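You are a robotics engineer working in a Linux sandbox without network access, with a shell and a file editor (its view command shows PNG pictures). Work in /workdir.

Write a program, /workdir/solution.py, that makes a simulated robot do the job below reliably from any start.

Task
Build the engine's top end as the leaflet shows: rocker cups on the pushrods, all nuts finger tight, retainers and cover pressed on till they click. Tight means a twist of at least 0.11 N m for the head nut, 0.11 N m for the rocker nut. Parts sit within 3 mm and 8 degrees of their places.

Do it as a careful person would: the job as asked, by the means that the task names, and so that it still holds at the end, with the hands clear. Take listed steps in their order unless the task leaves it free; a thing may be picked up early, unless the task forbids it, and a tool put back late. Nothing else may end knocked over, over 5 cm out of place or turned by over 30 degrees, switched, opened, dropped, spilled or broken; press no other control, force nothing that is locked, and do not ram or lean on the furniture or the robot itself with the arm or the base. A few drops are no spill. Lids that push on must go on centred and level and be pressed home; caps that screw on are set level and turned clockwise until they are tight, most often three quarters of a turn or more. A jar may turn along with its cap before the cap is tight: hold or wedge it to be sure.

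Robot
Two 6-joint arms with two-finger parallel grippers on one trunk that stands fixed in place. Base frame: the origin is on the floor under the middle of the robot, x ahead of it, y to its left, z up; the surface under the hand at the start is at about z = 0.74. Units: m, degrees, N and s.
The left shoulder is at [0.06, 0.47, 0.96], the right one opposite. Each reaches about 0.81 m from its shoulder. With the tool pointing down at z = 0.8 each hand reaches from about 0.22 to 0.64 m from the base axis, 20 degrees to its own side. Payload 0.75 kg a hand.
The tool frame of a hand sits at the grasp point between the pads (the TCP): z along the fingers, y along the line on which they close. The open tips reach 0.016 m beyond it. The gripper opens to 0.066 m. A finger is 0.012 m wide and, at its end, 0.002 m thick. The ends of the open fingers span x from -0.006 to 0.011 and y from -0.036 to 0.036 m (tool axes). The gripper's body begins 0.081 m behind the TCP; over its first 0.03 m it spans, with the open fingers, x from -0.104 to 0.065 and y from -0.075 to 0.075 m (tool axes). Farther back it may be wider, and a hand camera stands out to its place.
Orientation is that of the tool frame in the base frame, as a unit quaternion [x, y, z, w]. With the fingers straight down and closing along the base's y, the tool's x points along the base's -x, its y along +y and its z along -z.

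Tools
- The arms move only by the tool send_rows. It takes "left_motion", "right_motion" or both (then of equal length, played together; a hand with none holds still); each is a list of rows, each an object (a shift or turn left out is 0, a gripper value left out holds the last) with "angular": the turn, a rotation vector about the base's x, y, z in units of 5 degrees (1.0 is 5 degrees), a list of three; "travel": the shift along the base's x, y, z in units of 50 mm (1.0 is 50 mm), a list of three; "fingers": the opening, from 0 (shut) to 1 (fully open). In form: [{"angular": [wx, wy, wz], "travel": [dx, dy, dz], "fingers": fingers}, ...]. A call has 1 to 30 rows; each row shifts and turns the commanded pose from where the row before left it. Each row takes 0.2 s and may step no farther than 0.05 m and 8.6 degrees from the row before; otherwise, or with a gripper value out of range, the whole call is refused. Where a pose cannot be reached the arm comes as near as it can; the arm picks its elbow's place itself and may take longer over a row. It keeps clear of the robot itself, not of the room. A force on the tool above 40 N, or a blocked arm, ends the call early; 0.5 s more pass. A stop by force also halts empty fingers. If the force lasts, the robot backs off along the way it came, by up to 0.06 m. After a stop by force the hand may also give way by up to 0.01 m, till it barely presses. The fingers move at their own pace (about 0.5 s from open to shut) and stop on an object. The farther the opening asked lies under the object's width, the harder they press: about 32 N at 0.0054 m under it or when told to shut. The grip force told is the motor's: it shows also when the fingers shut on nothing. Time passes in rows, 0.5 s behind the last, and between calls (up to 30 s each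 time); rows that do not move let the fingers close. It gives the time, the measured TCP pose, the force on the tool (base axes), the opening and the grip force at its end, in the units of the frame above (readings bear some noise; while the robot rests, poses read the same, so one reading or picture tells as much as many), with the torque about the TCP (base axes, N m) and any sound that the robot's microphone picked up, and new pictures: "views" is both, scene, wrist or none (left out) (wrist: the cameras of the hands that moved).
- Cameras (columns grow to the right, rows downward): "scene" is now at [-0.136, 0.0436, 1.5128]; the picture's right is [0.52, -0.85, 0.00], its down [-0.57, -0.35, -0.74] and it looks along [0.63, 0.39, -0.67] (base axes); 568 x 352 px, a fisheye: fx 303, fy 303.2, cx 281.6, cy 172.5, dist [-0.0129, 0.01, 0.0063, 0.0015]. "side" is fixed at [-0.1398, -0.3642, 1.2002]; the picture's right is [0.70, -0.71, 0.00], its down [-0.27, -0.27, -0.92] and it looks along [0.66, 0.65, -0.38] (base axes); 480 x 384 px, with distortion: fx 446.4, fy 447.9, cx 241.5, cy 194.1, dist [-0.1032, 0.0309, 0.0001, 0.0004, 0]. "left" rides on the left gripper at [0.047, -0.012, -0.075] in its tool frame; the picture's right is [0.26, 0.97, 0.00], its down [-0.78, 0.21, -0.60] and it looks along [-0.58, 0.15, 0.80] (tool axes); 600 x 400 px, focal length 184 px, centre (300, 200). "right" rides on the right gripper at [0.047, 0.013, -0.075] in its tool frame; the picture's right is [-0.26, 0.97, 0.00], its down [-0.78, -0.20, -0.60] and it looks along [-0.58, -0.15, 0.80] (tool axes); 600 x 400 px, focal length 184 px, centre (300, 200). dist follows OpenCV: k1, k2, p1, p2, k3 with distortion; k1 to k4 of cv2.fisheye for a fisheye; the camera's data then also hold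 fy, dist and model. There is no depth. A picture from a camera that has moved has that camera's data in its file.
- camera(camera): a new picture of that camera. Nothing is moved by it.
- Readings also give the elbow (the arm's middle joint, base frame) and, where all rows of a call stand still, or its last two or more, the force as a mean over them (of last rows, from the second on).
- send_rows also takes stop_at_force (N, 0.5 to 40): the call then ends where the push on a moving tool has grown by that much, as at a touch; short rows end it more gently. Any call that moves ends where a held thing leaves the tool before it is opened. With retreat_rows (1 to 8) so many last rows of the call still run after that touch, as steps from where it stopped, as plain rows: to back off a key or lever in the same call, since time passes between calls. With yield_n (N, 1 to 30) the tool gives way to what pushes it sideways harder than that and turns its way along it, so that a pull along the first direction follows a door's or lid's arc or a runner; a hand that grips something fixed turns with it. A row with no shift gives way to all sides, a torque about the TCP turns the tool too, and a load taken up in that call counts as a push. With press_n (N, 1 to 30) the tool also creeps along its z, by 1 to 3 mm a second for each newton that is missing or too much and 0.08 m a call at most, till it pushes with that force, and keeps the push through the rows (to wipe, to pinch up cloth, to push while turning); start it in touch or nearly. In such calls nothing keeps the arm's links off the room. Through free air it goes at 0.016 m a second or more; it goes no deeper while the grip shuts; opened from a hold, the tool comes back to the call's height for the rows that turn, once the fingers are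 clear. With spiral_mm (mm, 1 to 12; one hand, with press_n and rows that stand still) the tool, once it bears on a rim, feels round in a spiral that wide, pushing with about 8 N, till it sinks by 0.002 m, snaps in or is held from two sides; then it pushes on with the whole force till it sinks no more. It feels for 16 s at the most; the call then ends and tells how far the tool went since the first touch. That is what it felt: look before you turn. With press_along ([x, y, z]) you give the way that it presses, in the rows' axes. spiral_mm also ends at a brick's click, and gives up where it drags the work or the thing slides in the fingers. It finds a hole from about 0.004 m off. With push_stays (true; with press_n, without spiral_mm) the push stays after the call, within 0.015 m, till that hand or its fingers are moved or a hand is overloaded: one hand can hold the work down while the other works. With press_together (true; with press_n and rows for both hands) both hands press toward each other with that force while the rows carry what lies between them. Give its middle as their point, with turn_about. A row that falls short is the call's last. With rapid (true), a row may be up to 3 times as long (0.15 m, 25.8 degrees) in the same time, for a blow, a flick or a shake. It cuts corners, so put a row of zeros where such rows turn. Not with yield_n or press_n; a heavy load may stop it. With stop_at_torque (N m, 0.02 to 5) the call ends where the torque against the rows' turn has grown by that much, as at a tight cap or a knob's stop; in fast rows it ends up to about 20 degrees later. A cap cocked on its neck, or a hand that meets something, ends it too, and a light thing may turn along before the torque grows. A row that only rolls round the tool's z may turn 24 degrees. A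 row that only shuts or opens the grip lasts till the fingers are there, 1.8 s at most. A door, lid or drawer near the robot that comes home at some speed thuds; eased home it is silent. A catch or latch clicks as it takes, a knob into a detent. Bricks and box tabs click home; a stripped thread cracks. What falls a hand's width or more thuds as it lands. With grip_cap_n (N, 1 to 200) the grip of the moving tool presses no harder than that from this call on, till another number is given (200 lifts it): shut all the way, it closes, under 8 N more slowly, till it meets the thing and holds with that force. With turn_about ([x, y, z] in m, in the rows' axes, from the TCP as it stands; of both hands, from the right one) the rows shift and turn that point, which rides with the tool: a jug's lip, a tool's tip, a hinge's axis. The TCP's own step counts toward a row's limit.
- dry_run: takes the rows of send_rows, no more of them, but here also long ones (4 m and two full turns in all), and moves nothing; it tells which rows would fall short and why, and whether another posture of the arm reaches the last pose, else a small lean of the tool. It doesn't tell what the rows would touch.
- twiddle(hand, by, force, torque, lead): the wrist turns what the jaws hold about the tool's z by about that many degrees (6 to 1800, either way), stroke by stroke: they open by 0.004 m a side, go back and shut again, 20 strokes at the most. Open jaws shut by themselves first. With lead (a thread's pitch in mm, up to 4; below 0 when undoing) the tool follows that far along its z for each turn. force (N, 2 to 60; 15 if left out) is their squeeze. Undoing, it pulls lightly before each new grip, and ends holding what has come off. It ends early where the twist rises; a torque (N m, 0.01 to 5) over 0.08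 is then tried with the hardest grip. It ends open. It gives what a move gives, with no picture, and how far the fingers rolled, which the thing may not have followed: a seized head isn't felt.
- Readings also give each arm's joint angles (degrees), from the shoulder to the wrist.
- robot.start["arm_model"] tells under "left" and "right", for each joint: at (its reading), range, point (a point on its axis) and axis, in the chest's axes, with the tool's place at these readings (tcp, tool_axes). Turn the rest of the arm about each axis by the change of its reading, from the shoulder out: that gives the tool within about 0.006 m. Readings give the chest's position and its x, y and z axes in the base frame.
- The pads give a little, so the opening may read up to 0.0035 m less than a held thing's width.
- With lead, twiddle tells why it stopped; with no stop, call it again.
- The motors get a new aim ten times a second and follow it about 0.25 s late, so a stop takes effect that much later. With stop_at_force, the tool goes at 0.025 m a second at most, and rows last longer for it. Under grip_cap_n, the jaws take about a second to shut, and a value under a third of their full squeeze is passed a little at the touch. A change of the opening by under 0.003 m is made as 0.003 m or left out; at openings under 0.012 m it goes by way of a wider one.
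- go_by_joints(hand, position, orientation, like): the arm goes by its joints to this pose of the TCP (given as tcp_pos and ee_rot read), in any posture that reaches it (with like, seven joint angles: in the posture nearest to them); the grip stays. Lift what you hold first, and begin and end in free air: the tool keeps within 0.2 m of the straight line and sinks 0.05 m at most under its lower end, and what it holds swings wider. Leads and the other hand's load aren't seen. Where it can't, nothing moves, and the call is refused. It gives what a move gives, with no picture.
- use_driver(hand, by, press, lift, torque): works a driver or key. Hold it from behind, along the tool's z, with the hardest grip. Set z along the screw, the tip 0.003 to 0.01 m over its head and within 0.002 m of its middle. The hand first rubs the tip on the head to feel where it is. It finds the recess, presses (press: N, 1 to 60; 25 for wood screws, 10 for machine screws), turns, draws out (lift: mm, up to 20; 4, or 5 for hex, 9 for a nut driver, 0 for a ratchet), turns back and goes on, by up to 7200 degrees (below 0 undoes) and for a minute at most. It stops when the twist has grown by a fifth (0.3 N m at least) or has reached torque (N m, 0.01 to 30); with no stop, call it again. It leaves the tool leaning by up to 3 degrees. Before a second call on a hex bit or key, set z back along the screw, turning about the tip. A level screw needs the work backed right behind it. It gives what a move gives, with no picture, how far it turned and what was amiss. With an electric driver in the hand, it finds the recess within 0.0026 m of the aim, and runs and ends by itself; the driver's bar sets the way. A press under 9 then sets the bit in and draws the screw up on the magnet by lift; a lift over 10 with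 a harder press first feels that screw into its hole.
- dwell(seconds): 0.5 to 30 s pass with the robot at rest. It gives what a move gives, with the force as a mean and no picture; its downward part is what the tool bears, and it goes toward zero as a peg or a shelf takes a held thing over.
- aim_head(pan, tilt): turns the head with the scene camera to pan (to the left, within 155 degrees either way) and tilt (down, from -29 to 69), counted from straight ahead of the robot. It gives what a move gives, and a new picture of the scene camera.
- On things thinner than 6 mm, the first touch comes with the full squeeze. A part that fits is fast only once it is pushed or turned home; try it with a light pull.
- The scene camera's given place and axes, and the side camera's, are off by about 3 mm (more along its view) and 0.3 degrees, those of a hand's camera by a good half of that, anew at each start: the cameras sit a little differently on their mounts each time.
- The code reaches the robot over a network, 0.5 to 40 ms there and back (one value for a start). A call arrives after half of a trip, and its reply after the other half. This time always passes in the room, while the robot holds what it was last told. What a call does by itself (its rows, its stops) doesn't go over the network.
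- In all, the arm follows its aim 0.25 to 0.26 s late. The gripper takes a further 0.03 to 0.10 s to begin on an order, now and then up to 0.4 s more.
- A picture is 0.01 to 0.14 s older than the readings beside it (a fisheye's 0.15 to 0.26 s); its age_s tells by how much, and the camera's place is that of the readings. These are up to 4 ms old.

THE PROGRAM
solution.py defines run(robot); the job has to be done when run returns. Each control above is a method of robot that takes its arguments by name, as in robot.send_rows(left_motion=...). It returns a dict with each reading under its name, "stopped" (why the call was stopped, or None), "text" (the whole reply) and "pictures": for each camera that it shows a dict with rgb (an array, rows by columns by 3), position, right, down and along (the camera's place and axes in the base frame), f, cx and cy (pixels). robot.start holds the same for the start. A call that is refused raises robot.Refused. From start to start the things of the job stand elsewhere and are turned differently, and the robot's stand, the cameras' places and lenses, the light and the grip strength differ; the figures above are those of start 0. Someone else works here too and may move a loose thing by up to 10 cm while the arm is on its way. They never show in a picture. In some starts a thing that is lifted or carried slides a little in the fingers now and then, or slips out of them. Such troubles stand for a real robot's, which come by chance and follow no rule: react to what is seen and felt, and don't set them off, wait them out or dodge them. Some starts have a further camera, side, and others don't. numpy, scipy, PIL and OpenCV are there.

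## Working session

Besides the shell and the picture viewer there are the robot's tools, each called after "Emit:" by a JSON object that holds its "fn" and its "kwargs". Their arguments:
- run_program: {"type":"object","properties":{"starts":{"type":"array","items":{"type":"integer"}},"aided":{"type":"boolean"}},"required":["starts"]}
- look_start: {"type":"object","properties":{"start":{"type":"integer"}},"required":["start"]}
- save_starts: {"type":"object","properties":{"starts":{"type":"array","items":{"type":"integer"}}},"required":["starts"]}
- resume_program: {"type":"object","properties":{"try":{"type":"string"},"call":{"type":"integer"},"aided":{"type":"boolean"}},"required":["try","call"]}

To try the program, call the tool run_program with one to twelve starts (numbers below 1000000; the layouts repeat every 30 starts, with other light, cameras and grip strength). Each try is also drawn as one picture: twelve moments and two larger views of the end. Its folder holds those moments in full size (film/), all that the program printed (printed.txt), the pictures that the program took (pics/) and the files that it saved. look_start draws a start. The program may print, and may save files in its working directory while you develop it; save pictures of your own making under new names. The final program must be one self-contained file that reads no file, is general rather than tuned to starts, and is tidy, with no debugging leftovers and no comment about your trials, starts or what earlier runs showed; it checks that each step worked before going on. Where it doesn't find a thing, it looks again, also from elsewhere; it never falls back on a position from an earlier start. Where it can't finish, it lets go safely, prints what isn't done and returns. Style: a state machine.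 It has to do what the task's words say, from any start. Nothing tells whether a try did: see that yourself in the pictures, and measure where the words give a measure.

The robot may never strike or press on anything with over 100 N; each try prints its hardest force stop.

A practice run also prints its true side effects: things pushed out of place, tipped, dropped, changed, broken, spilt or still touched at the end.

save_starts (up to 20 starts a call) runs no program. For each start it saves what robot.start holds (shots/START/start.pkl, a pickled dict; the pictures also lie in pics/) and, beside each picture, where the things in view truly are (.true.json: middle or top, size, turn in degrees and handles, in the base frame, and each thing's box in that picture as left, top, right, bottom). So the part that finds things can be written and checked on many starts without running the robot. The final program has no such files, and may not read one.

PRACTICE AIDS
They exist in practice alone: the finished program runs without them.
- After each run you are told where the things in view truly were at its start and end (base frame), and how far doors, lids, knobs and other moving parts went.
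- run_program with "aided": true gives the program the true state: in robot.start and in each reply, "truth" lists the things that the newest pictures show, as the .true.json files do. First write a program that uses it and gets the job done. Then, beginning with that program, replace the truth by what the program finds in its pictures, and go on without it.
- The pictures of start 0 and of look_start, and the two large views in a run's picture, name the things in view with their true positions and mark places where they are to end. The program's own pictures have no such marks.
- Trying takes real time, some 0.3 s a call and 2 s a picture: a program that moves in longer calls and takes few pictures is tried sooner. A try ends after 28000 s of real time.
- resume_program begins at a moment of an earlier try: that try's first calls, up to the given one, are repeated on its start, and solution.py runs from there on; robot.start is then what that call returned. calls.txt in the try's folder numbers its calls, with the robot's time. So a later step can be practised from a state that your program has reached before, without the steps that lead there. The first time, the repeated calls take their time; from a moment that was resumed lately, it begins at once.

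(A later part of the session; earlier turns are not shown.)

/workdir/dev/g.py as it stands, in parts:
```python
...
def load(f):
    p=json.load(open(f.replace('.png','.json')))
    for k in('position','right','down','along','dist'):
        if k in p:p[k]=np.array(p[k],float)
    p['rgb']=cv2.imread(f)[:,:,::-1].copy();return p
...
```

```bash
cd /workdir; cat dev/v.py dev/draw.py dev/rec.py dev/x1.py dev/t9.py dev/t2.py dev/t7.py dev/mont.py; ls runs/007_start15 runs/007_start15/pics | head -60
```

```text
from g import *
import time
for _f in sorted(glob.glob('/workdir/src/*.py')): exec(compile(open(_f).read(),_f,'exec'))
exec(open('/workdir/dev/draw.py').read())
HAND_CAM=frame((47.2,-12.4,-75.6),Rotation.from_matrix([[0.2563,-0.7756,-0.5768],[0.9666,0.2055,0.1531],[-0.0002,-0.5968,0.8024]]).as_matrix())
def maskf(pic,gap,cam=HAND_CAM,grow=4):
    for points in both_sides(FINGER, gap) + both_sides(KNUCKLE, gap): pic.cover(carry(inverse(cam), points),grow)
def draw(pic,items,s=3,box=None,gamma=1,flip=True,pad=12):
    im=pic.rgb[:,:,::-1].copy();im[pic.free==0]=im[pic.free==0]*.8+[30,0,0]
    im=(255*(im/255.)**gamma).astype(np.uint8)
    out=[]
    for it in items:
        pts,dr,l=pic.outline(it[0],it[1],it[2] if len(it)>2 else ())
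        out.append(pic.project(carry(it[1],pts)))
    if box is None:
        a=np.vstack(out);box=(*np.maximum(a.min(0)-pad,0).astype(int),*np.minimum(a.max(0)+pad,im.shape[1::-1]).astype(int))
    if s>20: s=s/max(box[2]-box[0],box[3]-box[1])
    c=cv2.resize(im[box[1]:box[3],box[0]:box[2]],None,fx=s,fy=s,interpolation=cv2.INTER_CUBIC)
    for k,uv in enumerate(out):
        for u in uv: cv2.circle(c,tuple((((u-box[:2]+.5)*s-.5)*8).astype(int)),6,[(0,0,255),(0,255,0),(255,255,0),(255,0,255)][k%4],-1,cv2.LINE_AA,3)
    return cv2.rotate(c,cv2.ROTATE_180) if flip else c
"""Development only: records calls, so that a try can be gone through again offline."""
import pickle,os,time,traceback,glob,json,cv2,numpy as np
class Rec:
    def __init__(s,robot):
        s._r=robot;s.start=robot.start;s.Refused=robot.Refused;s.n=0;s._f=open('calls.pkl','wb');s._put('start',{},robot.start)
    def _put(s,name,kw,r):
        if isinstance(r,dict):
            r=dict(r);r['pictures']={k:{**p,'rgb':cv2.imencode('.png',np.asarray(p['rgb']),[cv2.IMWRITE_PNG_COMPRESSION,1])[1]} for k,p in (r.get('pictures') or {}).items()}
        pickle.dump((name,kw,r),s._f);s._f.flush()
    def __getattr__(s,name):
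        def call(**kw):
            s.n+=1
            try: r=getattr(s._r,name)(**kw)
            except s.Refused as e: s._put(name,kw,str(e));raise
            s._put(name,kw,r);s.last=r;return r
        return call
def read(d,pics=True):
    out=[];f=open(d+'/calls.pkl','rb')
    while True:
        try: c=pickle.load(f)
        except EOFError: return out
        out.append(c)
def unpack(r):
    return {**r,'pictures':{k:{**p,'rgb':cv2.imdecode(p['rgb'],1)} for k,p in r['pictures'].items()}}
class End(BaseException): pass
class Play:
    class Refused(Exception): pass
    def __init__(s,d,upto=10**9): s.c=read(d);s.start=unpack(s.c[0][2]);s.n=0;s.upto=upto
    def __getattr__(s,name):
        def call(**kw):
            s.n+=1
            if s.n>=len(s.c) or s.n>s.upto: raise End
            nm,k,r=s.c[s.n]
            if nm!=name: print('DIVERGED',s.n,nm,name);raise End
            if isinstance(r,str): raise s.Refused(r)
            s.last=unpack(r);return s.last
        return call
from v import *
from rec import *
def show(hand,tag,goal=None):
    w=hand.world;a=hand.arm
    e='' if goal is None else ' err %s %s'%(difference(w.tool(),goal)[:3].round(1),(difference(w.tool(),goal)[3:]/DEG).round(1))
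    print(hand.robot.n,tag,'t%.0f'%a.reply['t'],{t.kind.name:round(float(t.support),2) for t in w.things if t.watched and t.support is not None},e,'lead',((a.aim-a.q)/DEG).round(2))
def run(robot):
    robot=Rec(robot)
    hand=Hand(robot);sv=Survey(robot,hand);w=hand.world
    sv.clear_view();kit=sv.find_kit();sv.gauge_camera();sv.gauge_arm(kit);show(hand,'first')
    B=w.pose(kit[BLOCK][0]);T=w.pose(kit[TRAY][0]);rng=np.random.default_rng(1)
    for i in range(36):
        room=Room(w);pts,sz=hand.body(66)
        while True:
            if i%12<8: p=carry(B,(rng.uniform(-60,60),rng.uniform(-20,60),rng.uniform(70,130)));yaw=rng.uniform(-100,100);tilt=rng.choice([0,0,rng.uniform(-10,35)])
            else: p=carry(T,(rng.uniform(-90,90),rng.uniform(30,170),rng.uniform(60,130)));yaw=rng.uniform(-80,0);tilt=rng.uniform(0,35)
            g=frame(p,pointing(yaw*DEG,tilt*DEG))
            if w.solve(g) is not None and w.solve(raised(g,-10)) is not None and room.clearance(carry(raised(g,-10),pts),sz)>20: break
        hand.travel(g,look=False);pre=w.tool();hand.note(True);d=difference(w.tool(),pre);show(hand,'travel innov %s %s'%(d[:3].round(1),(d[3:]/DEG).round(2)),g)
        if i%3==2:
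            g=raised(g,-10);hand.line(g,4);show(hand,' down',g)
            for k in range(3): hand.line(g,4,still=1.5);show(hand,' fix',g);print('     tip',(carry(w.tool(),(0,0,TIP))-carry(g,(0,0,TIP))).round(2))
    print((w.errors/DEG).reshape(3,6).round(2),difference(w.flange,np.eye(4)),(hand.arm.stiction.terms/DEG).round(2))
    for k in kit:
        if k.tints:print(k.name,w.pose(kit[k][0])[:3,3].round(1),heading(w.pose(kit[k][0]))/DEG)
from v import *
from t2 import truth
R=pickle.load(open('../tmp/lay.pkl','rb'))
for s in range(30):
    st=pickle.load(open(f'../shots/{s}/start.pkl','rb'));c=Chain(st);w=World(c,st);o=truth(s)
    B=R[s]['block'] if R[s]['block'][0,3]<600 else flat(455,340,822,-90*DEG)
    blk=w.add(BLOCK,B);tr=w.add(TRAY,o['tray']);kit={}
    kit[GASKET]=[w.add(GASKET,raised(o['gasket'],-2))];kit[CYLINDER_HEAD]=[w.add(CYLINDER_HEAD,raised(o['head'],-31.5))];kit[COVER]=[w.add(COVER,R[s]['cover'])]
    for k,ps in TRAY_PLACES.items(): kit[k]=[w.add(k,flat(x,y),tr) for x,y in ps]
    line='%2d '%s;t0=time.time()
    for k in(DOWEL,GASKET,CYLINDER_HEAD,HEAD_NUT,SPRING,RETAINER,PUSHROD,ROCKER,ROCKER_NUT,COVER):
        line+=' '+k.name.replace(' ','')[:5]+':'
        for t in kit[k]:
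            tg={GASKET:B,CYLINDER_HEAD:raised(B,2),ROCKER:B@flat(21,0,75)}.get(k)
            g=choose_grip(w,t,range(0,52,4),tg,45 if k is PUSHROD else 30)
            line+=' --' if g is None else ' %d'%round(g.tilt/DEG)+('k%d'%g.rake if g.rake else '')+('r%d'%round(g.roll/DEG) if g.roll else '')
            w.things.remove(t)
    print(line,'%.0fs'%(time.time()-t0))
from par import *
p1=pickle.load(open('../tmp/p1.pkl','rb'));p2=pickle.load(open('../tmp/p2.pkl','rb'))
P=list(p1.values() if isinstance(p1,dict) else p1)+list(p2.values() if isinstance(p2,dict) else p2)
G,H,B,C,T=P
def truth(s):
    th=json.load(open(f'../shots/{s}/pics/000_scene.true.json'))['things']
    for c in('left','right','side'):
        f=f'../shots/{s}/pics/000_{c}.true.json'
        if os.path.exists(f): th+=json.load(open(f))['things']
    o={}
    for t in th:
        c=np.array(t['centre'])*1000;y=t['yaw']*DEG
        if 'gasket' in t['name']: o['gasket']=flat(c[0],c[1],756,y)
        if t['name']=='cylinder head': o['head']=flat(c[0],c[1],771.5,y)@flat(0,4)
    n=np.unique(np.array([t['centre'] for t in th if t['name']=='head nut']),axis=0)
    if len(n)==4:
        c=n.mean(0)*1000;d=n[n[:,1].argmin()]-n[n[:,1].argmax()];o['tray']=flat(c[0],c[1],750,math.atan2(d[1],d[0]))
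    return o
if __name__=='__main__':
  for s in range(30):
    o=truth(s)
    pic=Picture(load(f'../shots/{s}/pics/000_left.png'));maskf(pic,66)
    sh=Shape()
    for k,m in(('gasket',gasket(G)),('head',head(H)),('tray',tray(T))):
        if k in o: sh.add(m,o[k])
    tool=pic.pose@inverse(HAND_CAM)
    F=pic.fit(sh,inverse(pic.pose),slack(4,3,tool),count=10)
    true=inverse(F.pose)@inverse(HAND_CAM)
    d=difference(true,tool)
    print(s,list(o),'%.2f %4d'%(F.support,F.length),tool[:3,3].round(),d[:3].round(1),(d[3:]/DEG).round(1))
from v import *
from t2 import truth
import sys
tr=Shape().add(TRAY.shape)
for k,ps in TRAY_PLACES.items():
    for x,y in ps: tr.add(k.shape,flat(x,y))
ims=[];R={}
for s in range(30):
    t0=time.time()
    pic=Picture(load(f'../shots/{s}/pics/000_scene.png'));cam=pic.pose
    tints=pic.tints(carry(inverse(cam),WORK_AREA[(WORK_AREA[:,0]>250)&(WORK_AREA[:,0]<650)]))
    o=truth(s);line=f'{s} ';items=[];scr=[];R[s]={}
    for k in(BLOCK,TRAY,GASKET,COVER,LEAFLET,CYLINDER_HEAD):
        sh=tr if k is TRAY else k.shape
        p,sup=find_from_afar(pic,cam,tints,k,sh,scr)
        if p is None: line+=f'{k.name} NONE | ';continue
        R[s][k.name]=p
        items.append((sh,inverse(cam)@p));scr.append(items[-1])
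        if k.name in o: line+='%s %.2f d%.0f %.0f | '%(k.name,sup,norm((p-o[k.name])[:2,3]),wrap(heading(p)-heading(o[k.name]))/DEG)
        else: line+='%s %.2f (%.0f %.0f %.0f) | '%(k.name,sup,*p[:2,3],heading(p)/DEG)
    print(line,'%.1fs'%(time.time()-t0))
    if s<6: ims.append(draw(pic,items,800,flip=False))
mont(ims,2,'../tmp/m.png');pickle.dump(R,open('../tmp/lay.pkl','wb'))
import sys,cv2,numpy as np
def mont(files,cols,out,scale=1.0,labels=None):
    ims=[cv2.imread(f) if isinstance(f,str) else f for f in files]
    h=max(i.shape[0] for i in ims);w=max(i.shape[1] for i in ims)
    rows=(len(ims)+cols-1)//cols
    M=np.zeros((rows*h,cols*w,3),np.uint8)
    for k,i in enumerate(ims):
        M[k//cols*h:k//cols*h+i.shape[0],k%cols*w:k%cols*w+i.shape[1]]=i
        if labels: cv2.putText(M,str(labels[k]),(k%cols*w+4,k//cols*h+16),0,0.55,(0,255,255),1)
    if scale!=1: M=cv2.resize(M,None,fx=scale,fy=scale,interpolation=cv2.INTER_CUBIC if scale>1 else cv2.INTER_AREA)
    cv2.imwrite(out,M)
if __name__=='__main__':
    mont(sys.argv[4:],int(sys.argv[2]),sys.argv[1],float(sys.argv[3]),[f.split('/')[-1] for f in sys.argv[4:]])
runs/007_start15:
calls.pkl
calls.txt
film
film.png
pics
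printed.txt
solution.py

runs/007_start15/pics:
000_left.json
000_left.png
000_right.json
000_right.png
000_scene.json
000_scene.png
000_side.json
000_side.png
005_scene.json
005_scene.png
006_left.json
006_left.png
009_left.json
009_left.png
012_left.json
012_left.png
016_left.json
016_left.png
019_left.json
019_left.png
026_left.json
026_left.png
029_left.json
029_left.png
032_left.json
032_left.png
039_left.json
039_left.png
042_left.json
042_left.png
044_left.json
044_left.png
052_left.json
052_left.png
054_left.json
054_left.png
056_left.json
056_left.png
064_left.json
064_left.png
068_left.json
068_left.png
070_left.json
070_left.png
077_left.json
077_left.png
080_left.json
080_left.png
082_left.json
082_left.png
```

View /workdir/start0/pics/000_scene.png

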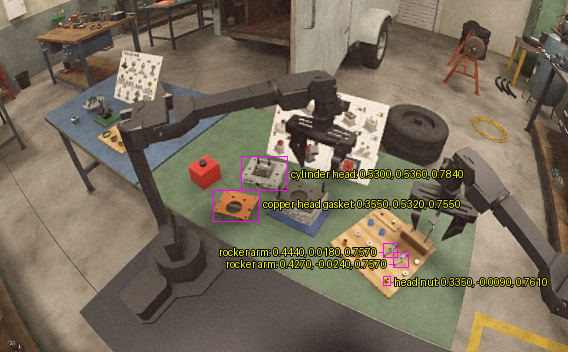

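View /workdir/start0/pics/000_left.png

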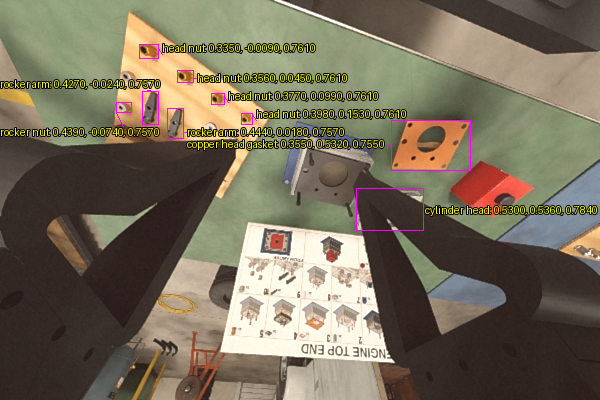

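```bash
cd /workdir; ls -la tmp pics runs/006_start0/pics | head -120; cat runs/007_start15/printed.txt | cut -c1-220 | head -60
```

```text
pics:
total 8
drwxr-xr-x 2 agent agent 4096 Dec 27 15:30 .
drwxr-xr-x 9 agent agent 4096 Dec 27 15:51 ..

runs/006_start0/pics:
total 13944
drwxr-xr-x 2 agent agent   4096 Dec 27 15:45 .
drwxr-xr-x 4 agent agent   4096 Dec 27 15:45 ..
-rw-r--r-- 1 agent agent    197 Jan  1  1970 000_left.json
-rw-r--r-- 1 agent agent 355910 Jan  1  1970 000_left.png
-rw-r--r-- 1 agent agent    200 Jan  1  1970 000_right.json
-rw-r--r-- 1 agent agent 335110 Jan  1  1970 000_right.png
-rw-r--r-- 1 agent agent    271 Jan  1  1970 000_scene.json
-rw-r--r-- 1 agent agent 349935 Jan  1  1970 000_scene.png
-rw-r--r-- 1 agent agent    275 Jan  1  1970 000_side.json
-rw-r--r-- 1 agent agent 323032 Jan  1  1970 000_side.png
-rw-r--r-- 1 agent agent    196 Jan  1  1970 258_left.json
-rw-r--r-- 1 agent agent 348492 Jan  1  1970 258_left.png
-rw-r--r-- 1 agent agent    199 Jan  1  1970 259_left.json
-rw-r--r-- 1 agent agent 356541 Jan  1  1970 259_left.png
-rw-r--r-- 1 agent agent    199 Jan  1  1970 260_left.json
-rw-r--r-- 1 agent agent 344237 Jan  1  1970 260_left.png
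-rw-r--r-- 1 agent agent    196 Jan  1  1970 261_left.json
-rw-r--r-- 1 agent agent 339314 Jan  1  1970 261_left.png
-rw-r--r-- 1 agent agent    200 Jan  1  1970 263_left.json
-rw-r--r-- 1 agent agent 341268 Jan  1  1970 263_left.png
-rw-r--r-- 1 agent agent    197 Jan  1  1970 264_left.json
-rw-r--r-- 1 agent agent 356590 Jan  1  1970 264_left.png
-rw-r--r-- 1 agent agent    196 Jan  1  1970 265_left.json
-rw-r--r-- 1 agent agent 358227 Jan  1  1970 265_left.png
-rw-r--r-- 1 agent agent    196 Jan  1  1970 266_left.json
-rw-r--r-- 1 agent agent 339079 Jan  1  1970 266_left.png
-rw-r--r-- 1 agent agent    198 Jan  1  1970 267_left.json
-rw-r--r-- 1 agent agent 338185 Jan  1  1970 267_left.png
-rw-r--r-- 1 agent agent    200 Jan  1  1970 269_left.json
-rw-r--r-- 1 agent agent 345451 Jan  1  1970 269_left.png
-rw-r--r-- 1 agent agent    194 Jan  1  1970 270_left.json
-rw-r--r-- 1 agent agent 340257 Jan  1  1970 270_left.png
-rw-r--r-- 1 agent agent    201 Jan  1  1970 271_left.json
-rw-r--r-- 1 agent agent 347608 Jan  1  1970 271_left.png
-rw-r--r-- 1 agent agent    196 Jan  1  1970 272_left.json
-rw-r--r-- 1 agent agent 359203 Jan  1  1970 272_left.png
-rw-r--r-- 1 agent agent    198 Jan  1  1970 273_left.json
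-rw-r--r-- 1 agent agent 342701 Jan  1  1970 273_left.png
-rw-r--r-- 1 agent agent    198 Jan  1  1970 275_left.json
-rw-r--r-- 1 agent agent 351238 Jan  1  1970 275_left.png
-rw-r--r-- 1 agent agent    196 Jan  1  1970 276_left.json
-rw-r--r-- 1 agent agent 353621 Jan  1  1970 276_left.png
-rw-r--r-- 1 agent agent    195 Jan  1  1970 278_left.json
-rw-r--r-- 1 agent agent 324178 Jan  1  1970 278_left.png
-rw-r--r-- 1 agent agent    199 Jan  1  1970 279_left.json
-rw-r--r-- 1 agent agent 328593 Jan  1  1970 279_left.png
-rw-r--r-- 1 agent agent    198 Jan  1  1970 280_left.json
-rw-r--r-- 1 agent agent 329289 Jan  1  1970 280_left.png
-rw-r--r-- 1 agent agent    195 Jan  1  1970 281_left.json
-rw-r--r-- 1 agent agent 331867 Jan  1  1970 281_left.png
-rw-r--r-- 1 agent agent    201 Jan  1  1970 283_left.json
-rw-r--r-- 1 agent agent 332714 Jan  1  1970 283_left.png
-rw-r--r-- 1 agent agent    197 Jan  1  1970 284_left.json
-rw-r--r-- 1 agent agent 341742 Jan  1  1970 284_left.png
-rw-r--r-- 1 agent agent    198 Jan  1  1970 285_left.json
-rw-r--r-- 1 agent agent 332458 Jan  1  1970 285_left.png
-rw-r--r-- 1 agent agent    197 Jan  1  1970 287_left.json
-rw-r--r-- 1 agent agent 354801 Jan  1  1970 287_left.png
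-rw-r--r-- 1 agent agent    198 Jan  1  1970 289_left.json
-rw-r--r-- 1 agent agent 341579 Jan  1  1970 289_left.png
-rw-r--r-- 1 agent agent    195 Jan  1  1970 290_left.json
-rw-r--r-- 1 agent agent 341219 Jan  1  1970 290_left.png
-rw-r--r-- 1 agent agent    198 Jan  1  1970 291_left.json
-rw-r--r-- 1 agent agent 332956 Jan  1  1970 291_left.png
-rw-r--r-- 1 agent agent    201 Jan  1  1970 292_left.json
-rw-r--r-- 1 agent agent 331543 Jan  1  1970 292_left.png
-rw-r--r-- 1 agent agent    198 Jan  1  1970 293_left.json
-rw-r--r-- 1 agent agent 339012 Jan  1  1970 293_left.png
-rw-r--r-- 1 agent agent    199 Jan  1  1970 294_left.json
-rw-r--r-- 1 agent agent 339929 Jan  1  1970 294_left.png
-rw-r--r-- 1 agent agent    199 Jan  1  1970 297_left.json
-rw-r--r-- 1 agent agent 328896 Jan  1  1970 297_left.png
-rw-r--r-- 1 agent agent    199 Jan  1  1970 299_left.json
-rw-r--r-- 1 agent agent 350107 Jan  1  1970 299_left.png
-rw-r--r-- 1 agent agent    198 Jan  1  1970 300_left.json
-rw-r--r-- 1 agent agent 343014 Jan  1  1970 300_left.png
-rw-r--r-- 1 agent agent    195 Jan  1  1970 301_left.json
-rw-r--r-- 1 agent agent 339206 Jan  1  1970 301_left.png
-rw-r--r-- 1 agent agent    199 Jan  1  1970 302_left.json
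-rw-r--r-- 1 agent agent 340575 Jan  1  1970 302_left.png
-rw-r--r-- 1 agent agent    197 Jan  1  1970 303_left.json
-rw-r--r-- 1 agent agent 337362 Jan  1  1970 303_left.png
-rw-r--r-- 1 agent agent    199 Jan  1  1970 305_left.json
-rw-r--r-- 1 agent agent 344784 Jan  1  1970 305_left.png

tmp:
total 3168
drwxr-xr-x 2 agent agent    4096 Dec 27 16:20 .
drwxr-xr-x 9 agent agent    4096 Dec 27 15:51 ..
-rw-r--r-- 1 agent agent    1016 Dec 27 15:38 geo.py
-rw-r--r-- 1 agent agent   29499 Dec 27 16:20 lay.pkl
-rw-r--r-- 1 agent agent 3189509 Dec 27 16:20 m.png
-rw-r--r-- 1 agent agent     885 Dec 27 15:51 p1.pkl
-rw-r--r-- 1 agent agent    1763 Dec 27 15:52 p2.pkl
7 first t24 {'block': 0.7, 'tray': 0.65, 'gasket': 0.94, 'cover': 0.84}  lead [ 0.2  -0.04 -0.68  0.01 -0.37  0.14]
9 travel innov [ 2.1 -3.3 -1.5] [-3.12  2.62  0.59] t30 {'block': 0.69, 'cover': 0.68}  err [ 1.8 -3.  -2.6] [-3.1  2.7  0.5] lead [-0.15 -0.17 -0.81 -0.15 -0.12  0.25]
12 travel innov [-0.9 -1.6  0.8] [-0.72 -0.23  0.17] t40 {'block': 0.88, 'tray': 0.61}  err [-1.9 -2.1 -1.9] [-0.5 -0.1  0.1] lead [ 0.07 -2.24 -0.31  0.19  0.08 -0.38]
14 travel innov [ 0.2 -0.1  0.1] [ 0.01 -0.07 -0.05] t43 {'block': 0.78, 'tray': 0.65}  err [-0.4  0.4 -0.2] [ 0.1  0.3 -0.1] lead [-0.1  -2.16 -0.01  0.02 -0.47  0.35]
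15  down t45 {'block': 0.78, 'tray': 0.65}  err [-0.8 -0.4  0.6] [-0.  -0.   0.1] lead [ 0.06  0.11 -0.25 -0.   -0.17 -0.28]
16  fix t46 {'block': 0.78, 'tray': 0.65}  err [-0.6  0.1 -0.4] [0.  0.1 0.1] lead [-0.17  0.04 -0.91 -0.03  0.12  0.1 ]
     tip [-0.64  0.08 -0.42]
17  fix t47 {'block': 0.78, 'tray': 0.65}  err [-0.3  0.2 -0.5] [0.  0.1 0.1] lead [-0.   -0.02 -0.85  0.    0.11 -0.02]
     tip [-0.34  0.19 -0.54]
18  fix t48 {'block': 0.78, 'tray': 0.65}  err [-0.3  0.1 -0.4] [0.  0.  0.1] lead [-0.04 -2.12 -0.82 -0.01  0.09 -0.03]
     tip [-0.3   0.08 -0.43]
20 travel innov [ 0.1 -0.5  0. ] [0.02 0.18 0.05] t53 {'block': 0.8, 'gasket': 0.9, 'head': 0.14}  err [-1.1 -0.4 -1.1] [0.1 0.5 0. ] lead [ 0.06 -0.09 -0.83 -0.12  0.27  0.26]
22 travel innov [-0.1 -0.  -0.4] [-0.16 -0.    0.07] t55 {'block': 0.78, 'gasket': 0.92, 'cover': 0.8}  err [-1.   0.5 -0.6] [-0.6  0.   0.4] lead [ 0.26  0.13 -1.16 -0.51  0.49  0.15]
24 travel innov [ 0.3  0.1 -0.6] [ 0.01 -0.03 -0.05] t62 {'block': 0.78, 'tray': 0.57}  err [0.1 0.7 0.1] [ 0.4  0.1 -0.2] lead [-0.19 -0.05 -0.81  0.29  0.1  -0.31]
25  down t63 {'block': 0.78, 'tray': 0.57}  err [0.4 0.3 0.3] [ 0.3  0.1 -0.3] lead [ 0.21 -0.17  0.13 -0.06 -0.51 -0.04]
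26  fix t64 {'block': 0.78, 'tray': 0.57}  err [-0.9  0.8 -1.4] [ 0.4  0.3 -0.2] lead [ 0.22 -1.2  -0.33 -0.01  0.08 -0.12]
     tip [-0.99  0.9  -1.41]
27  fix t66 {'block': 0.78, 'tray': 0.57}  err [ 1.3 -0.3  1.4] [ 0.3 -0.1 -0.2] lead [ 0.15 -2.41 -0.5  -0.04 -0.24 -0.09]
     tip [ 1.32 -0.2   1.44]
28  fix t67 {'block': 0.78, 'tray': 0.57}  err [-0.6  0.4 -0.5] [ 0.4  0.3 -0.2] lead [ 0.03 -0.05 -0.23 -0.06 -0.05 -0.06]
     tip [-0.64  0.5  -0.47]
30 travel innov [-0.1 -0.3  0.6] [-0.08  0.04  0.05] t69 {'block': 0.74, 'tray': 0.59}  err [1.  0.6 0.1] [ 0.1 -0.3 -0. ] lead [ 0.16 -2.31 -0.2   0.45 -0.03 -0.26]
32 travel innov [0.3 0.3 0.1] [-0.01 -0.04  0.02] t75 {'block': 0.81, 'tray': 0.35, 'gasket': 0.96, 'cover': 0.81}  err [-0.9  2.1  0.3] [ 0.2  0.2 -0. ] lead [-0.04 -2.12 -0.27 -0.04  0.02  0.31]
34 travel innov [-1.  -1.8  1.3] [-0.52 -0.08  0.03] t79 {'block': 0.67, 'tray': 0.67}  err [-1.2 -1.2  1.6] [-0.6 -0.1  0.5] lead [ 0.18  0.03 -0.23 -0.05 -0.41 -0.33]
35  down t81 {'block': 0.67, 'tray': 0.67}  err [ 0.  -0.2 -0.9] [-0.1 -0.1 -0.6] lead [-0.03  0.01 -0.48  0.14  0.33 -0.52]
36  fix t82 {'block': 0.67, 'tray': 0.67}  err [-0.1  0.1 -1.3] [-0.  -0.1 -0.4] lead [ 0.04 -2.41 -0.18  0.15 -0.03 -0.25]
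     tip [-0.08  0.08 -1.31]
37  fix t83 {'block': 0.67, 'tray': 0.67}  err [-1.   0.3 -0.9] [-0.1  0.1 -0.4] lead [ 0.05 -2.23 -0.34 -0.23  0.08  0.08]
     tip [-1.    0.2  -0.91]
38  fix t84 {'block': 0.67, 'tray': 0.67}  err [-0.8  0.1 -0.5] [-0.2  0.1 -0.4] lead [-0.15 -2.22 -0.89  0.16  0.06 -0.17]
     tip [-0.79  0.01 -0.5 ]
40 travel innov [-0.3 -0.7  0.7] [-0.04 -0.03 -0.04] t86 {'tray': 0.68}  err [-1.8  0.5 -1.2] [0.2 0.4 0.2] lead [-0.12 -0.09 -0.9   0.17 -0.31 -0.47]
42 travel innov [-0.  -0.4  0.8] [-0.08  0.01  0.1 ] t88 {'tray': 0.67}  err [-1.2  0.5 -0.7] [-0.1  0.2  0.1] lead [ 0.13 -0.02 -1.26 -0.2   0.38  0.03]
44 travel innov [0.2 0.1 0.4] [-0.01 -0.03  0.27] t91 {'block': 0.83, 'tray': 0.72}  err [-0.8  1.  -0.9] [-0.2  0.1  0.2] lead [ 0.16  0.41 -2.18  0.02  1.05  0.02]
45  down t93 {'block': 0.83, 'tray': 0.72}  err [ 0.5 -1.6  0.1] [-0.4  0.1  0. ] lead [-0.11 -0.1  -1.06 -0.09  0.03 -0.2 ]
46  fix t94 {'block': 0.83, 'tray': 0.72}  err [-0.7 -0.8 -0.3] [-0.2  0.4 -0.1] lead [-0.15 -2.96 -0.07 -0.2  -0.    0.04]
     tip [-0.81 -0.83 -0.3 ]
47  fix t95 {'block': 0.83, 'tray': 0.72}  err [-1.8  1.6 -3.4] [ 0.2  0.7 -0.1] lead [-0.18 -2.73 -0.94  0.01  0.43 -0.22]
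     tip [-1.98  1.63 -3.5 ]
48  fix t96 {'block': 0.83, 'tray': 0.72}  err [-0.9 -0.   0.6] [-0.2  0.6 -0.1] lead [-0.13 -2.69 -1.32 -0.19  0.07 -0.09]
     tip [-1.04 -0.09  0.59]
50 travel innov [ 0.  -0.2  0.2] [-0.02  0.02 -0.01] t101 {'block': 0.79, 'gasket': 0.86, 'cover': 0.73}  err [ 1.5 -1.4  1.6] [-0.3 -0.4 -0.3] lead [-0.13 -1.92 -0.3   0.1   0.12  0.15]
53 travel innov [-0.  -0.4 -0. ] [ 0.03 -0.02 -0.06] t109 {'block': 0.73, 'tray': 0.61}  err [0.4 0.7 1.3] [ 0.1 -0.3 -0.2] lead [ 0.01 -1.7  -0.37  0.19 -0.05 -0.16]
55 travel innov [-0.5  0.1 -0.5] [0.14 0.07 0.05] t112 {'block': 0.75, 'tray': 0.52, 'head': 0.12}  err [-0.8  0.2 -0.5] [ 0.3  0.3 -0. ] lead [-0.15  0.04 -1.08  0.01  0.29  0.08]
56  down t114 {'block': 0.75, 'tray': 0.52, 'head': 0.12}  err [0.2 0.1 0.7] [ 0.2 -0.   0.1] lead [ 0.04  0.12 -0.3   0.06 -0.14 -0.19]
57  fix t115 {'block': 0.75, 'tray': 0.52, 'head': 0.12}  err [0.1 0.1 0.3] [0.2 0.  0.1] lead [ 0.18  0.14 -0.76  0.05  0.18 -0.09]
     tip [0.07 0.19 0.33]
58  fix t116 {'block': 0.75, 'tray': 0.52, 'head': 0.12}  err [0.1 0.  0.1] [0.2 0.  0.1] lead [ 0.17  0.12 -0.76  0.05  0.2  -0.09]
     tip [0.07 0.09 0.14]
59  fix t117 {'block': 0.75, 'tray': 0.52, 'head': 0.12}  err [-0.3  0.1  0.1] [0.2 0.1 0.1] lead [ 0.06 -1.01 -0.76 -0.03  0.09 -0.06]
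     tip [-0.36  0.15  0.05]
61 travel innov [-0.1  0.1 -0.3] [-0.04  0.03  0.04] t121 {'block': 0.88, 'gasket': 0.94, 'cover': 0.87}  err [-0.7 -0.5 -0.8] [-0.2  0.2 -0. ] lead [ 0.1  -2.1  -0.43  0.06  0.36  0.12]
63 travel innov [ 0.1 -0.3 -0.3] [-0.05 -0.03 -0.03] t125 {'block': 0.85, 'tray': 0.62}  err [0.2 0.1 0.4] [-0.1 -0.3  0.2] lead [ 0.14  0.29 -1.47  0.02  0.67 -0.52]
65 travel innov [-0.2  0.1 -0.7] [ 0.09  0.09 -0.04] t128 {'block': 0.73, 'head': 0.11}  err [-0.1  0.7 -0.9] [ 0.   0.2 -0.2] lead [-0.01  0.13 -1.31 -0.11  0.54 -0.14]
66  down t129 {'block': 0.73, 'head': 0.11}  err [-0.2 -0.2 -0.3] [ 0.1  0.3 -0.3] lead [ 0.1  -0.04 -0.18  0.04 -0.38 -0.21]
67  fix t130 {'block': 0.73, 'head': 0.11}  err [ 1.  -0.8 -0.4] [ 0.   0.1 -0.3] lead [-0.13 -1.15 -1.17  0.04  0.32 -0.08]
     tip [ 0.94 -0.76 -0.35]
68  fix t132 {'block': 0.73, 'head': 0.11}  err [-0.6 -0.6 -1. ] [ 0.1  0.4 -0.3] lead [-0.14 -2.37 -0.32  0.01  0.04 -0.1 ]
     tip [-0.66 -0.55 -0.99]
69  fix t133 {'block': 0.73, 'head': 0.11}  err [ 1.1 -1.   0.9] [-0.1  0.  -0.4] lead [-0.13 -2.29 -1.01 -0.01  0.11 -0.01]
```

```bash
cd /workdir; ls runs/006_start0/pics/*_left.png | awk 'NR%4==2' | head -12 > tmp/l.txt; python3 dev/mont.py tmp/m.png 3 1 $(cat tmp/l.txt); ls runs/004_start0/pics runs/005_start0/pics | grep png | head -40
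```

```text
000_left.png
000_right.png
000_scene.png
000_side.png
001_left.png
002_left.png
003_left.png
005_left.png
006_left.png
007_left.png
008_left.png
010_left.png
011_left.png
012_left.png
013_left.png
015_left.png
016_left.png
019_left.png
020_left.png
020_scene.png
000_left.png
000_right.png
000_scene.png
000_side.png
004_left.png
005_left.png
007_left.png
008_left.png
009_left.png
011_left.png
012_left.png
013_left.png
015_left.png
016_left.png
020_left.png
021_left.png
023_left.png
024_left.png
026_left.png
027_left.png
```

View /workdir/tmp/m.png

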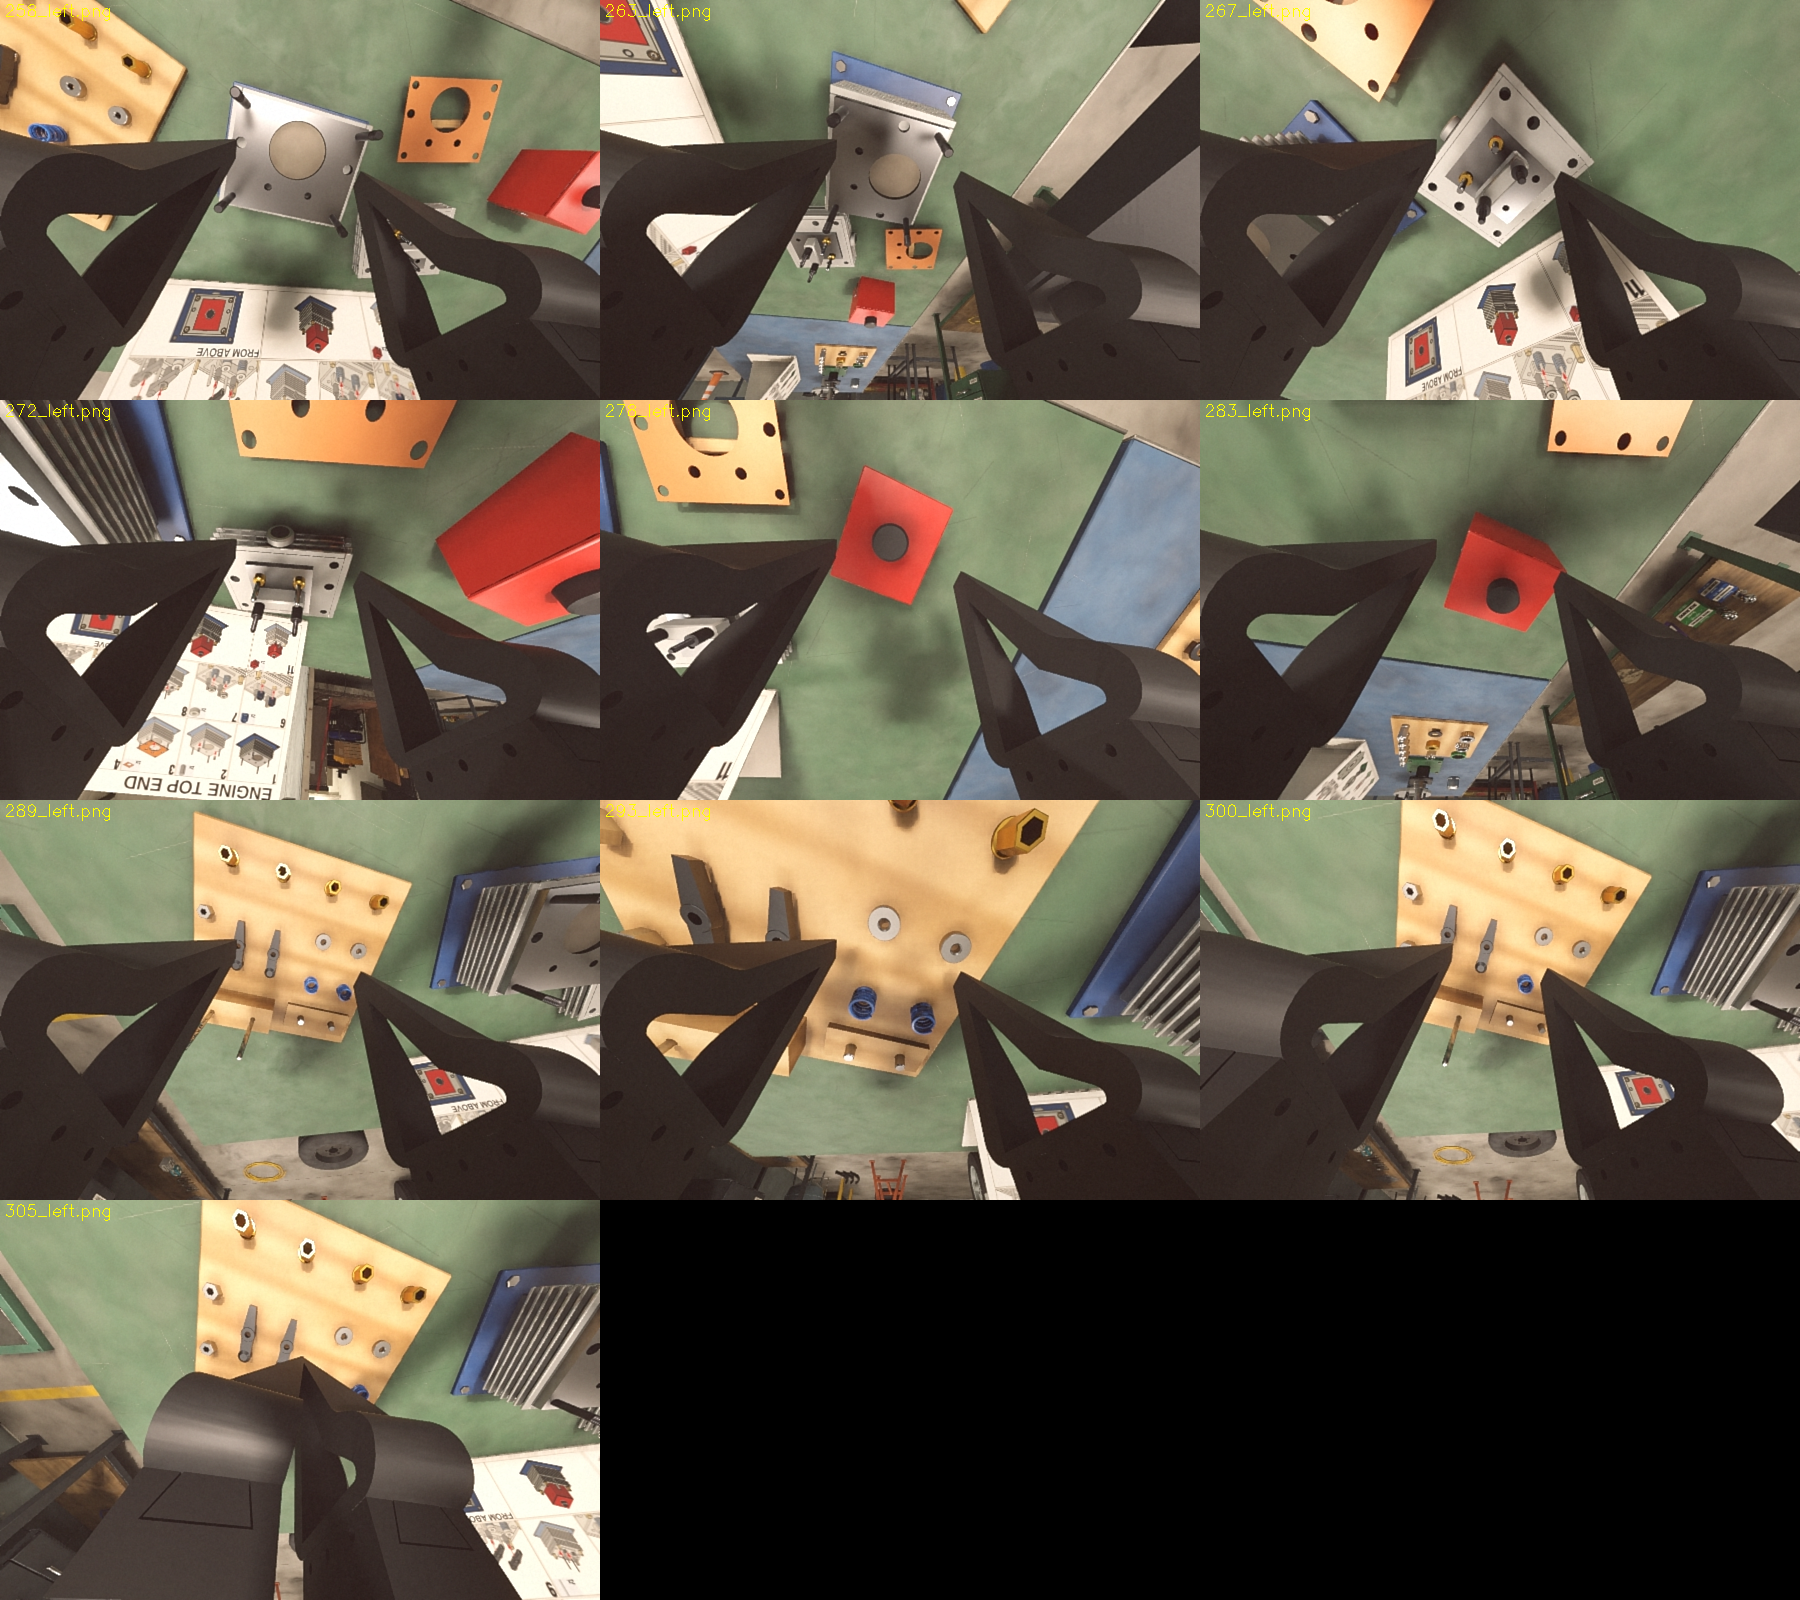

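```bash
cd /workdir; python3 - <<'E'
import json,glob,numpy as np
for s in range(0,30,3):
    th=[]
    for f in glob.glob(f'shots/{s}/pics/*.true.json'): th+=json.load(open(f))['things']
    seen={}
    for t in th: seen[(t['name'],tuple(t['centre']))]=t
    print(s,[(k[0][:8],t['yaw']) for k,t in seen.items()])
print(json.dumps(list(seen.values()))[:2500])
E
```

```text
0 [('locating', -111.0), ('locating', -111.0), ('copper h', -76.0), ('cylinder', -76.0), ('valve sp', -111.0), ('engine p', -111.0), ('rocker a', -111.0), ('valve sp', -111.0), ('engine p', -111.0), ('rocker a', -111.0), ('head nut', -111.0), ('head nut', -111.0), ('head nut', -111.0), ('head nut', -111.0), ('spring r', -111.0), ('rocker n', -111.0)]
3 [('locating', -83.0), ('locating', -83.0), ('copper h', -105.0), ('cylinder', -87.0), ('valve sp', -83.0), ('engine p', -83.0), ('rocker a', -83.0), ('valve sp', -83.0), ('engine p', -83.0), ('rocker a', -83.0), ('head nut', -83.0), ('head nut', -83.0), ('head nut', -83.0), ('head nut', -83.0), ('spring r', -83.0), ('rocker n', -83.0)]
6 [('locating', -110.0), ('locating', -110.0), ('copper h', -105.0), ('cylinder', -111.0), ('valve sp', -110.0), ('engine p', -110.0), ('rocker a', -110.0), ('valve sp', -110.0), ('engine p', -110.0), ('rocker a', -110.0), ('head nut', -110.0), ('head nut', -110.0), ('head nut', -110.0), ('head nut', -110.0), ('spring r', -110.0), ('rocker n', -110.0)]
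9 [('locating', -94.0), ('locating', -94.0), ('copper h', -55.0), ('cylinder', -90.0), ('valve sp', -94.0), ('engine p', -94.0), ('rocker a', -94.0), ('valve sp', -94.0), ('engine p', -94.0), ('rocker a', -94.0), ('head nut', -94.0), ('head nut', -94.0), ('head nut', -94.0), ('head nut', -94.0), ('spring r', -94.0), ('rocker n', -94.0)]
12 [('locating', -97.0), ('locating', -97.0), ('copper h', -92.0), ('cylinder', -98.0), ('valve sp', -97.0), ('engine p', -97.0), ('rocker a', -97.0), ('valve sp', -97.0), ('engine p', -97.0), ('rocker a', -97.0), ('head nut', -97.0), ('head nut', -97.0), ('head nut', -97.0), ('head nut', -97.0), ('spring r', -97.0), ('rocker n', -97.0)]
15 [('locating', -86.0), ('locating', -86.0), ('copper h', -74.0), ('cylinder', -88.0), ('valve sp', -86.0), ('engine p', -86.0), ('rocker a', -86.0), ('valve sp', -86.0), ('engine p', -86.0), ('rocker a', -86.0), ('head nut', -86.0), ('head nut', -86.0), ('head nut', -86.0), ('head nut', -86.0), ('spring r', -86.0), ('rocker n', -86.0)]
18 [('locating', -94.0), ('locating', -94.0), ('copper h', -96.0), ('cylinder', -83.0), ('valve sp', -94.0), ('engine p', -94.0), ('rocker a', -94.0), ('valve sp', -94.0), ('engine p', -94.0), ('rocker a', -94.0), ('head nut', -94.0), ('head nut', -94.0), ('head nut', -94.0), ('head nut', -94.0), ('spring r', -94.0), ('rocker n', -94.0)]
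21 [('locating', -92.0), ('locating', -92.0), ('copper h', -104.0), ('cylinder', -90.0), ('valve sp', -92.0), ('engine p', -92.0), ('rocker a', -92.0), ('valve sp', -92.0), ('engine p', -92.0), ('rocker a', -92.0), ('head nut', -92.0), ('head nut', -92.0), ('head nut', -92.0), ('head nut', -92.0), ('spring r', -92.0), ('rocker n', -92.0)]
24 [('locating', -119.0), ('locating', -119.0), ('copper h', -75.0), ('cylinder', -66.0), ('valve sp', -119.0), ('engine p', -119.0), ('rocker a', -119.0), ('valve sp', -119.0), ('engine p', -119.0), ('rocker a', -119.0), ('head nut', -119.0), ('head nut', -119.0), ('head nut', -119.0), ('head nut', -119.0), ('spring r', -119.0), ('rocker n', -119.0)]
27 [('locating', -92.0), ('copper h', -108.0), ('cylinder', -82.0), ('valve sp', -92.0), ('engine p', -92.0), ('rocker a', -92.0), ('valve sp', -92.0), ('engine p', -92.0), ('rocker a', -92.0), ('head nut', -92.0), ('head nut', -92.0), ('head nut', -92.0), ('head nut', -92.0), ('spring r', -92.0), ('rocker n', -92.0), ('spring r', -92.0)]
[{"name": "locating dowel", "centre": [0.528, 0.184, 0.76], "size": [0.01, 0.01, 0.02], "yaw": -92.0, "tilt": 0, "foot_top_z": [0.75, 0.77]}, {"name": "copper head gasket", "centre": [0.308, 0.519, 0.755], "size": [0.124, 0.104, 0.002], "yaw": -108.0, "tilt": 0, "foot_top_z": [0.754, 0.756], "box": [349, 52, 430, 137]}, {"name": "cylinder head", "centre": [0.53, 0.575, 0.784], "size": [0.138, 0.124, 0.089], "yaw": -82.0, "tilt": 0, "foot_top_z": [0.74, 0.829], "box": [335, 170, 399, 211]}, {"name": "valve spring", "centre": [0.468, 0.186, 0.761], "size": [0.02, 0.019, 0.022], "yaw": -92.0, "tilt": 0, "foot_top_z": [0.75, 0.772], "box": [217, 129, 228, 140]}, {"name": "engine pushrod", "centre": [0.524, 0.064, 0.805], "size": [0.006, 0.006, 0.109], "yaw":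 -92.0, "tilt": 0, "foot_top_z": [0.75, 0.859]}, {"name": "rocker arm", "centre": [0.436, 0.077, 0.757], "size": [0.016, 0.064, 0.015], "yaw": -92.0, "tilt": 0, "foot_top_z": [0.75, 0.765], "box": [165, 89, 177, 122]}, {"name": "valve spring", "centre": [0.466, 0.136, 0.761], "size": [0.02, 0.019, 0.022], "yaw": -92.0, "tilt": 0, "foot_top_z": [0.75, 0.772], "box": [193, 123, 206, 134]}, {"name": "engine pushrod", "centre": [0.522, 0.01, 0.805], "size": [0.006, 0.006, 0.109], "yaw": -92.0, "tilt": 0, "foot_top_z": [0.75, 0.859], "box": [111, 140, 139, 152]}, {"name": "rocker arm", "centre": [0.434, 0.032, 0.757], "size": [0.016, 0.064, 0.015], "yaw": -92.0, "tilt": 0, "foot_top_z": [0.75, 0.765], "box": [141, 81, 155, 115]}, {"name": "head nut", "centre": [0.348, 0.19, 0.761], "size": [0.017, 0.017, 0.022], "yaw": -92.0, "tilt": 0, "foot_top_z": [0.75, 0.772], "box": [219, 68, 231, 79]}, {"name": "head nut", "centre": [0.346, 0.132, 0.761], "size": [0.017, 0.017, 0.022], "yaw": -92.0, "tilt": 0, "foot_top_z": [0.75, 0.772], "box": [186, 57, 201, 68]}, {"name": "head nut", "centre": [0.344, 0.074, 0.761], "size": [0.017, 0.017, 0.022], "yaw": -92.0, "tilt": 0, "foot_top_z": [0.75, 0.772], "box": [152, 46, 168, 58]}, {"name": "head nut", "centre": [0.342, 0.016, 0.761], "size": [0.017, 0.017, 0.022], "yaw": -92.0, "tilt": 0, "foot_top_z": [0.75, 0.772], "box": [115, 34, 134, 46]}, {"name": "spring retainer", "centre": [0.408, 0.188, 0.754], "size": [0.02, 0.019, 0.008], "yaw": -92.0, "tilt": 0, "foot_top_z": [0.75, 0.758], "box": [219, 101, 230, 112]}, {"name": "rocker nut", "centre": [0.461, -0.011, 0.757], "size": [0.016, 0.014, 0.014], "yaw": -92.0, "tilt": 0, "foot_top_z": [0.75, 0.764], "box": [122, 103,
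```

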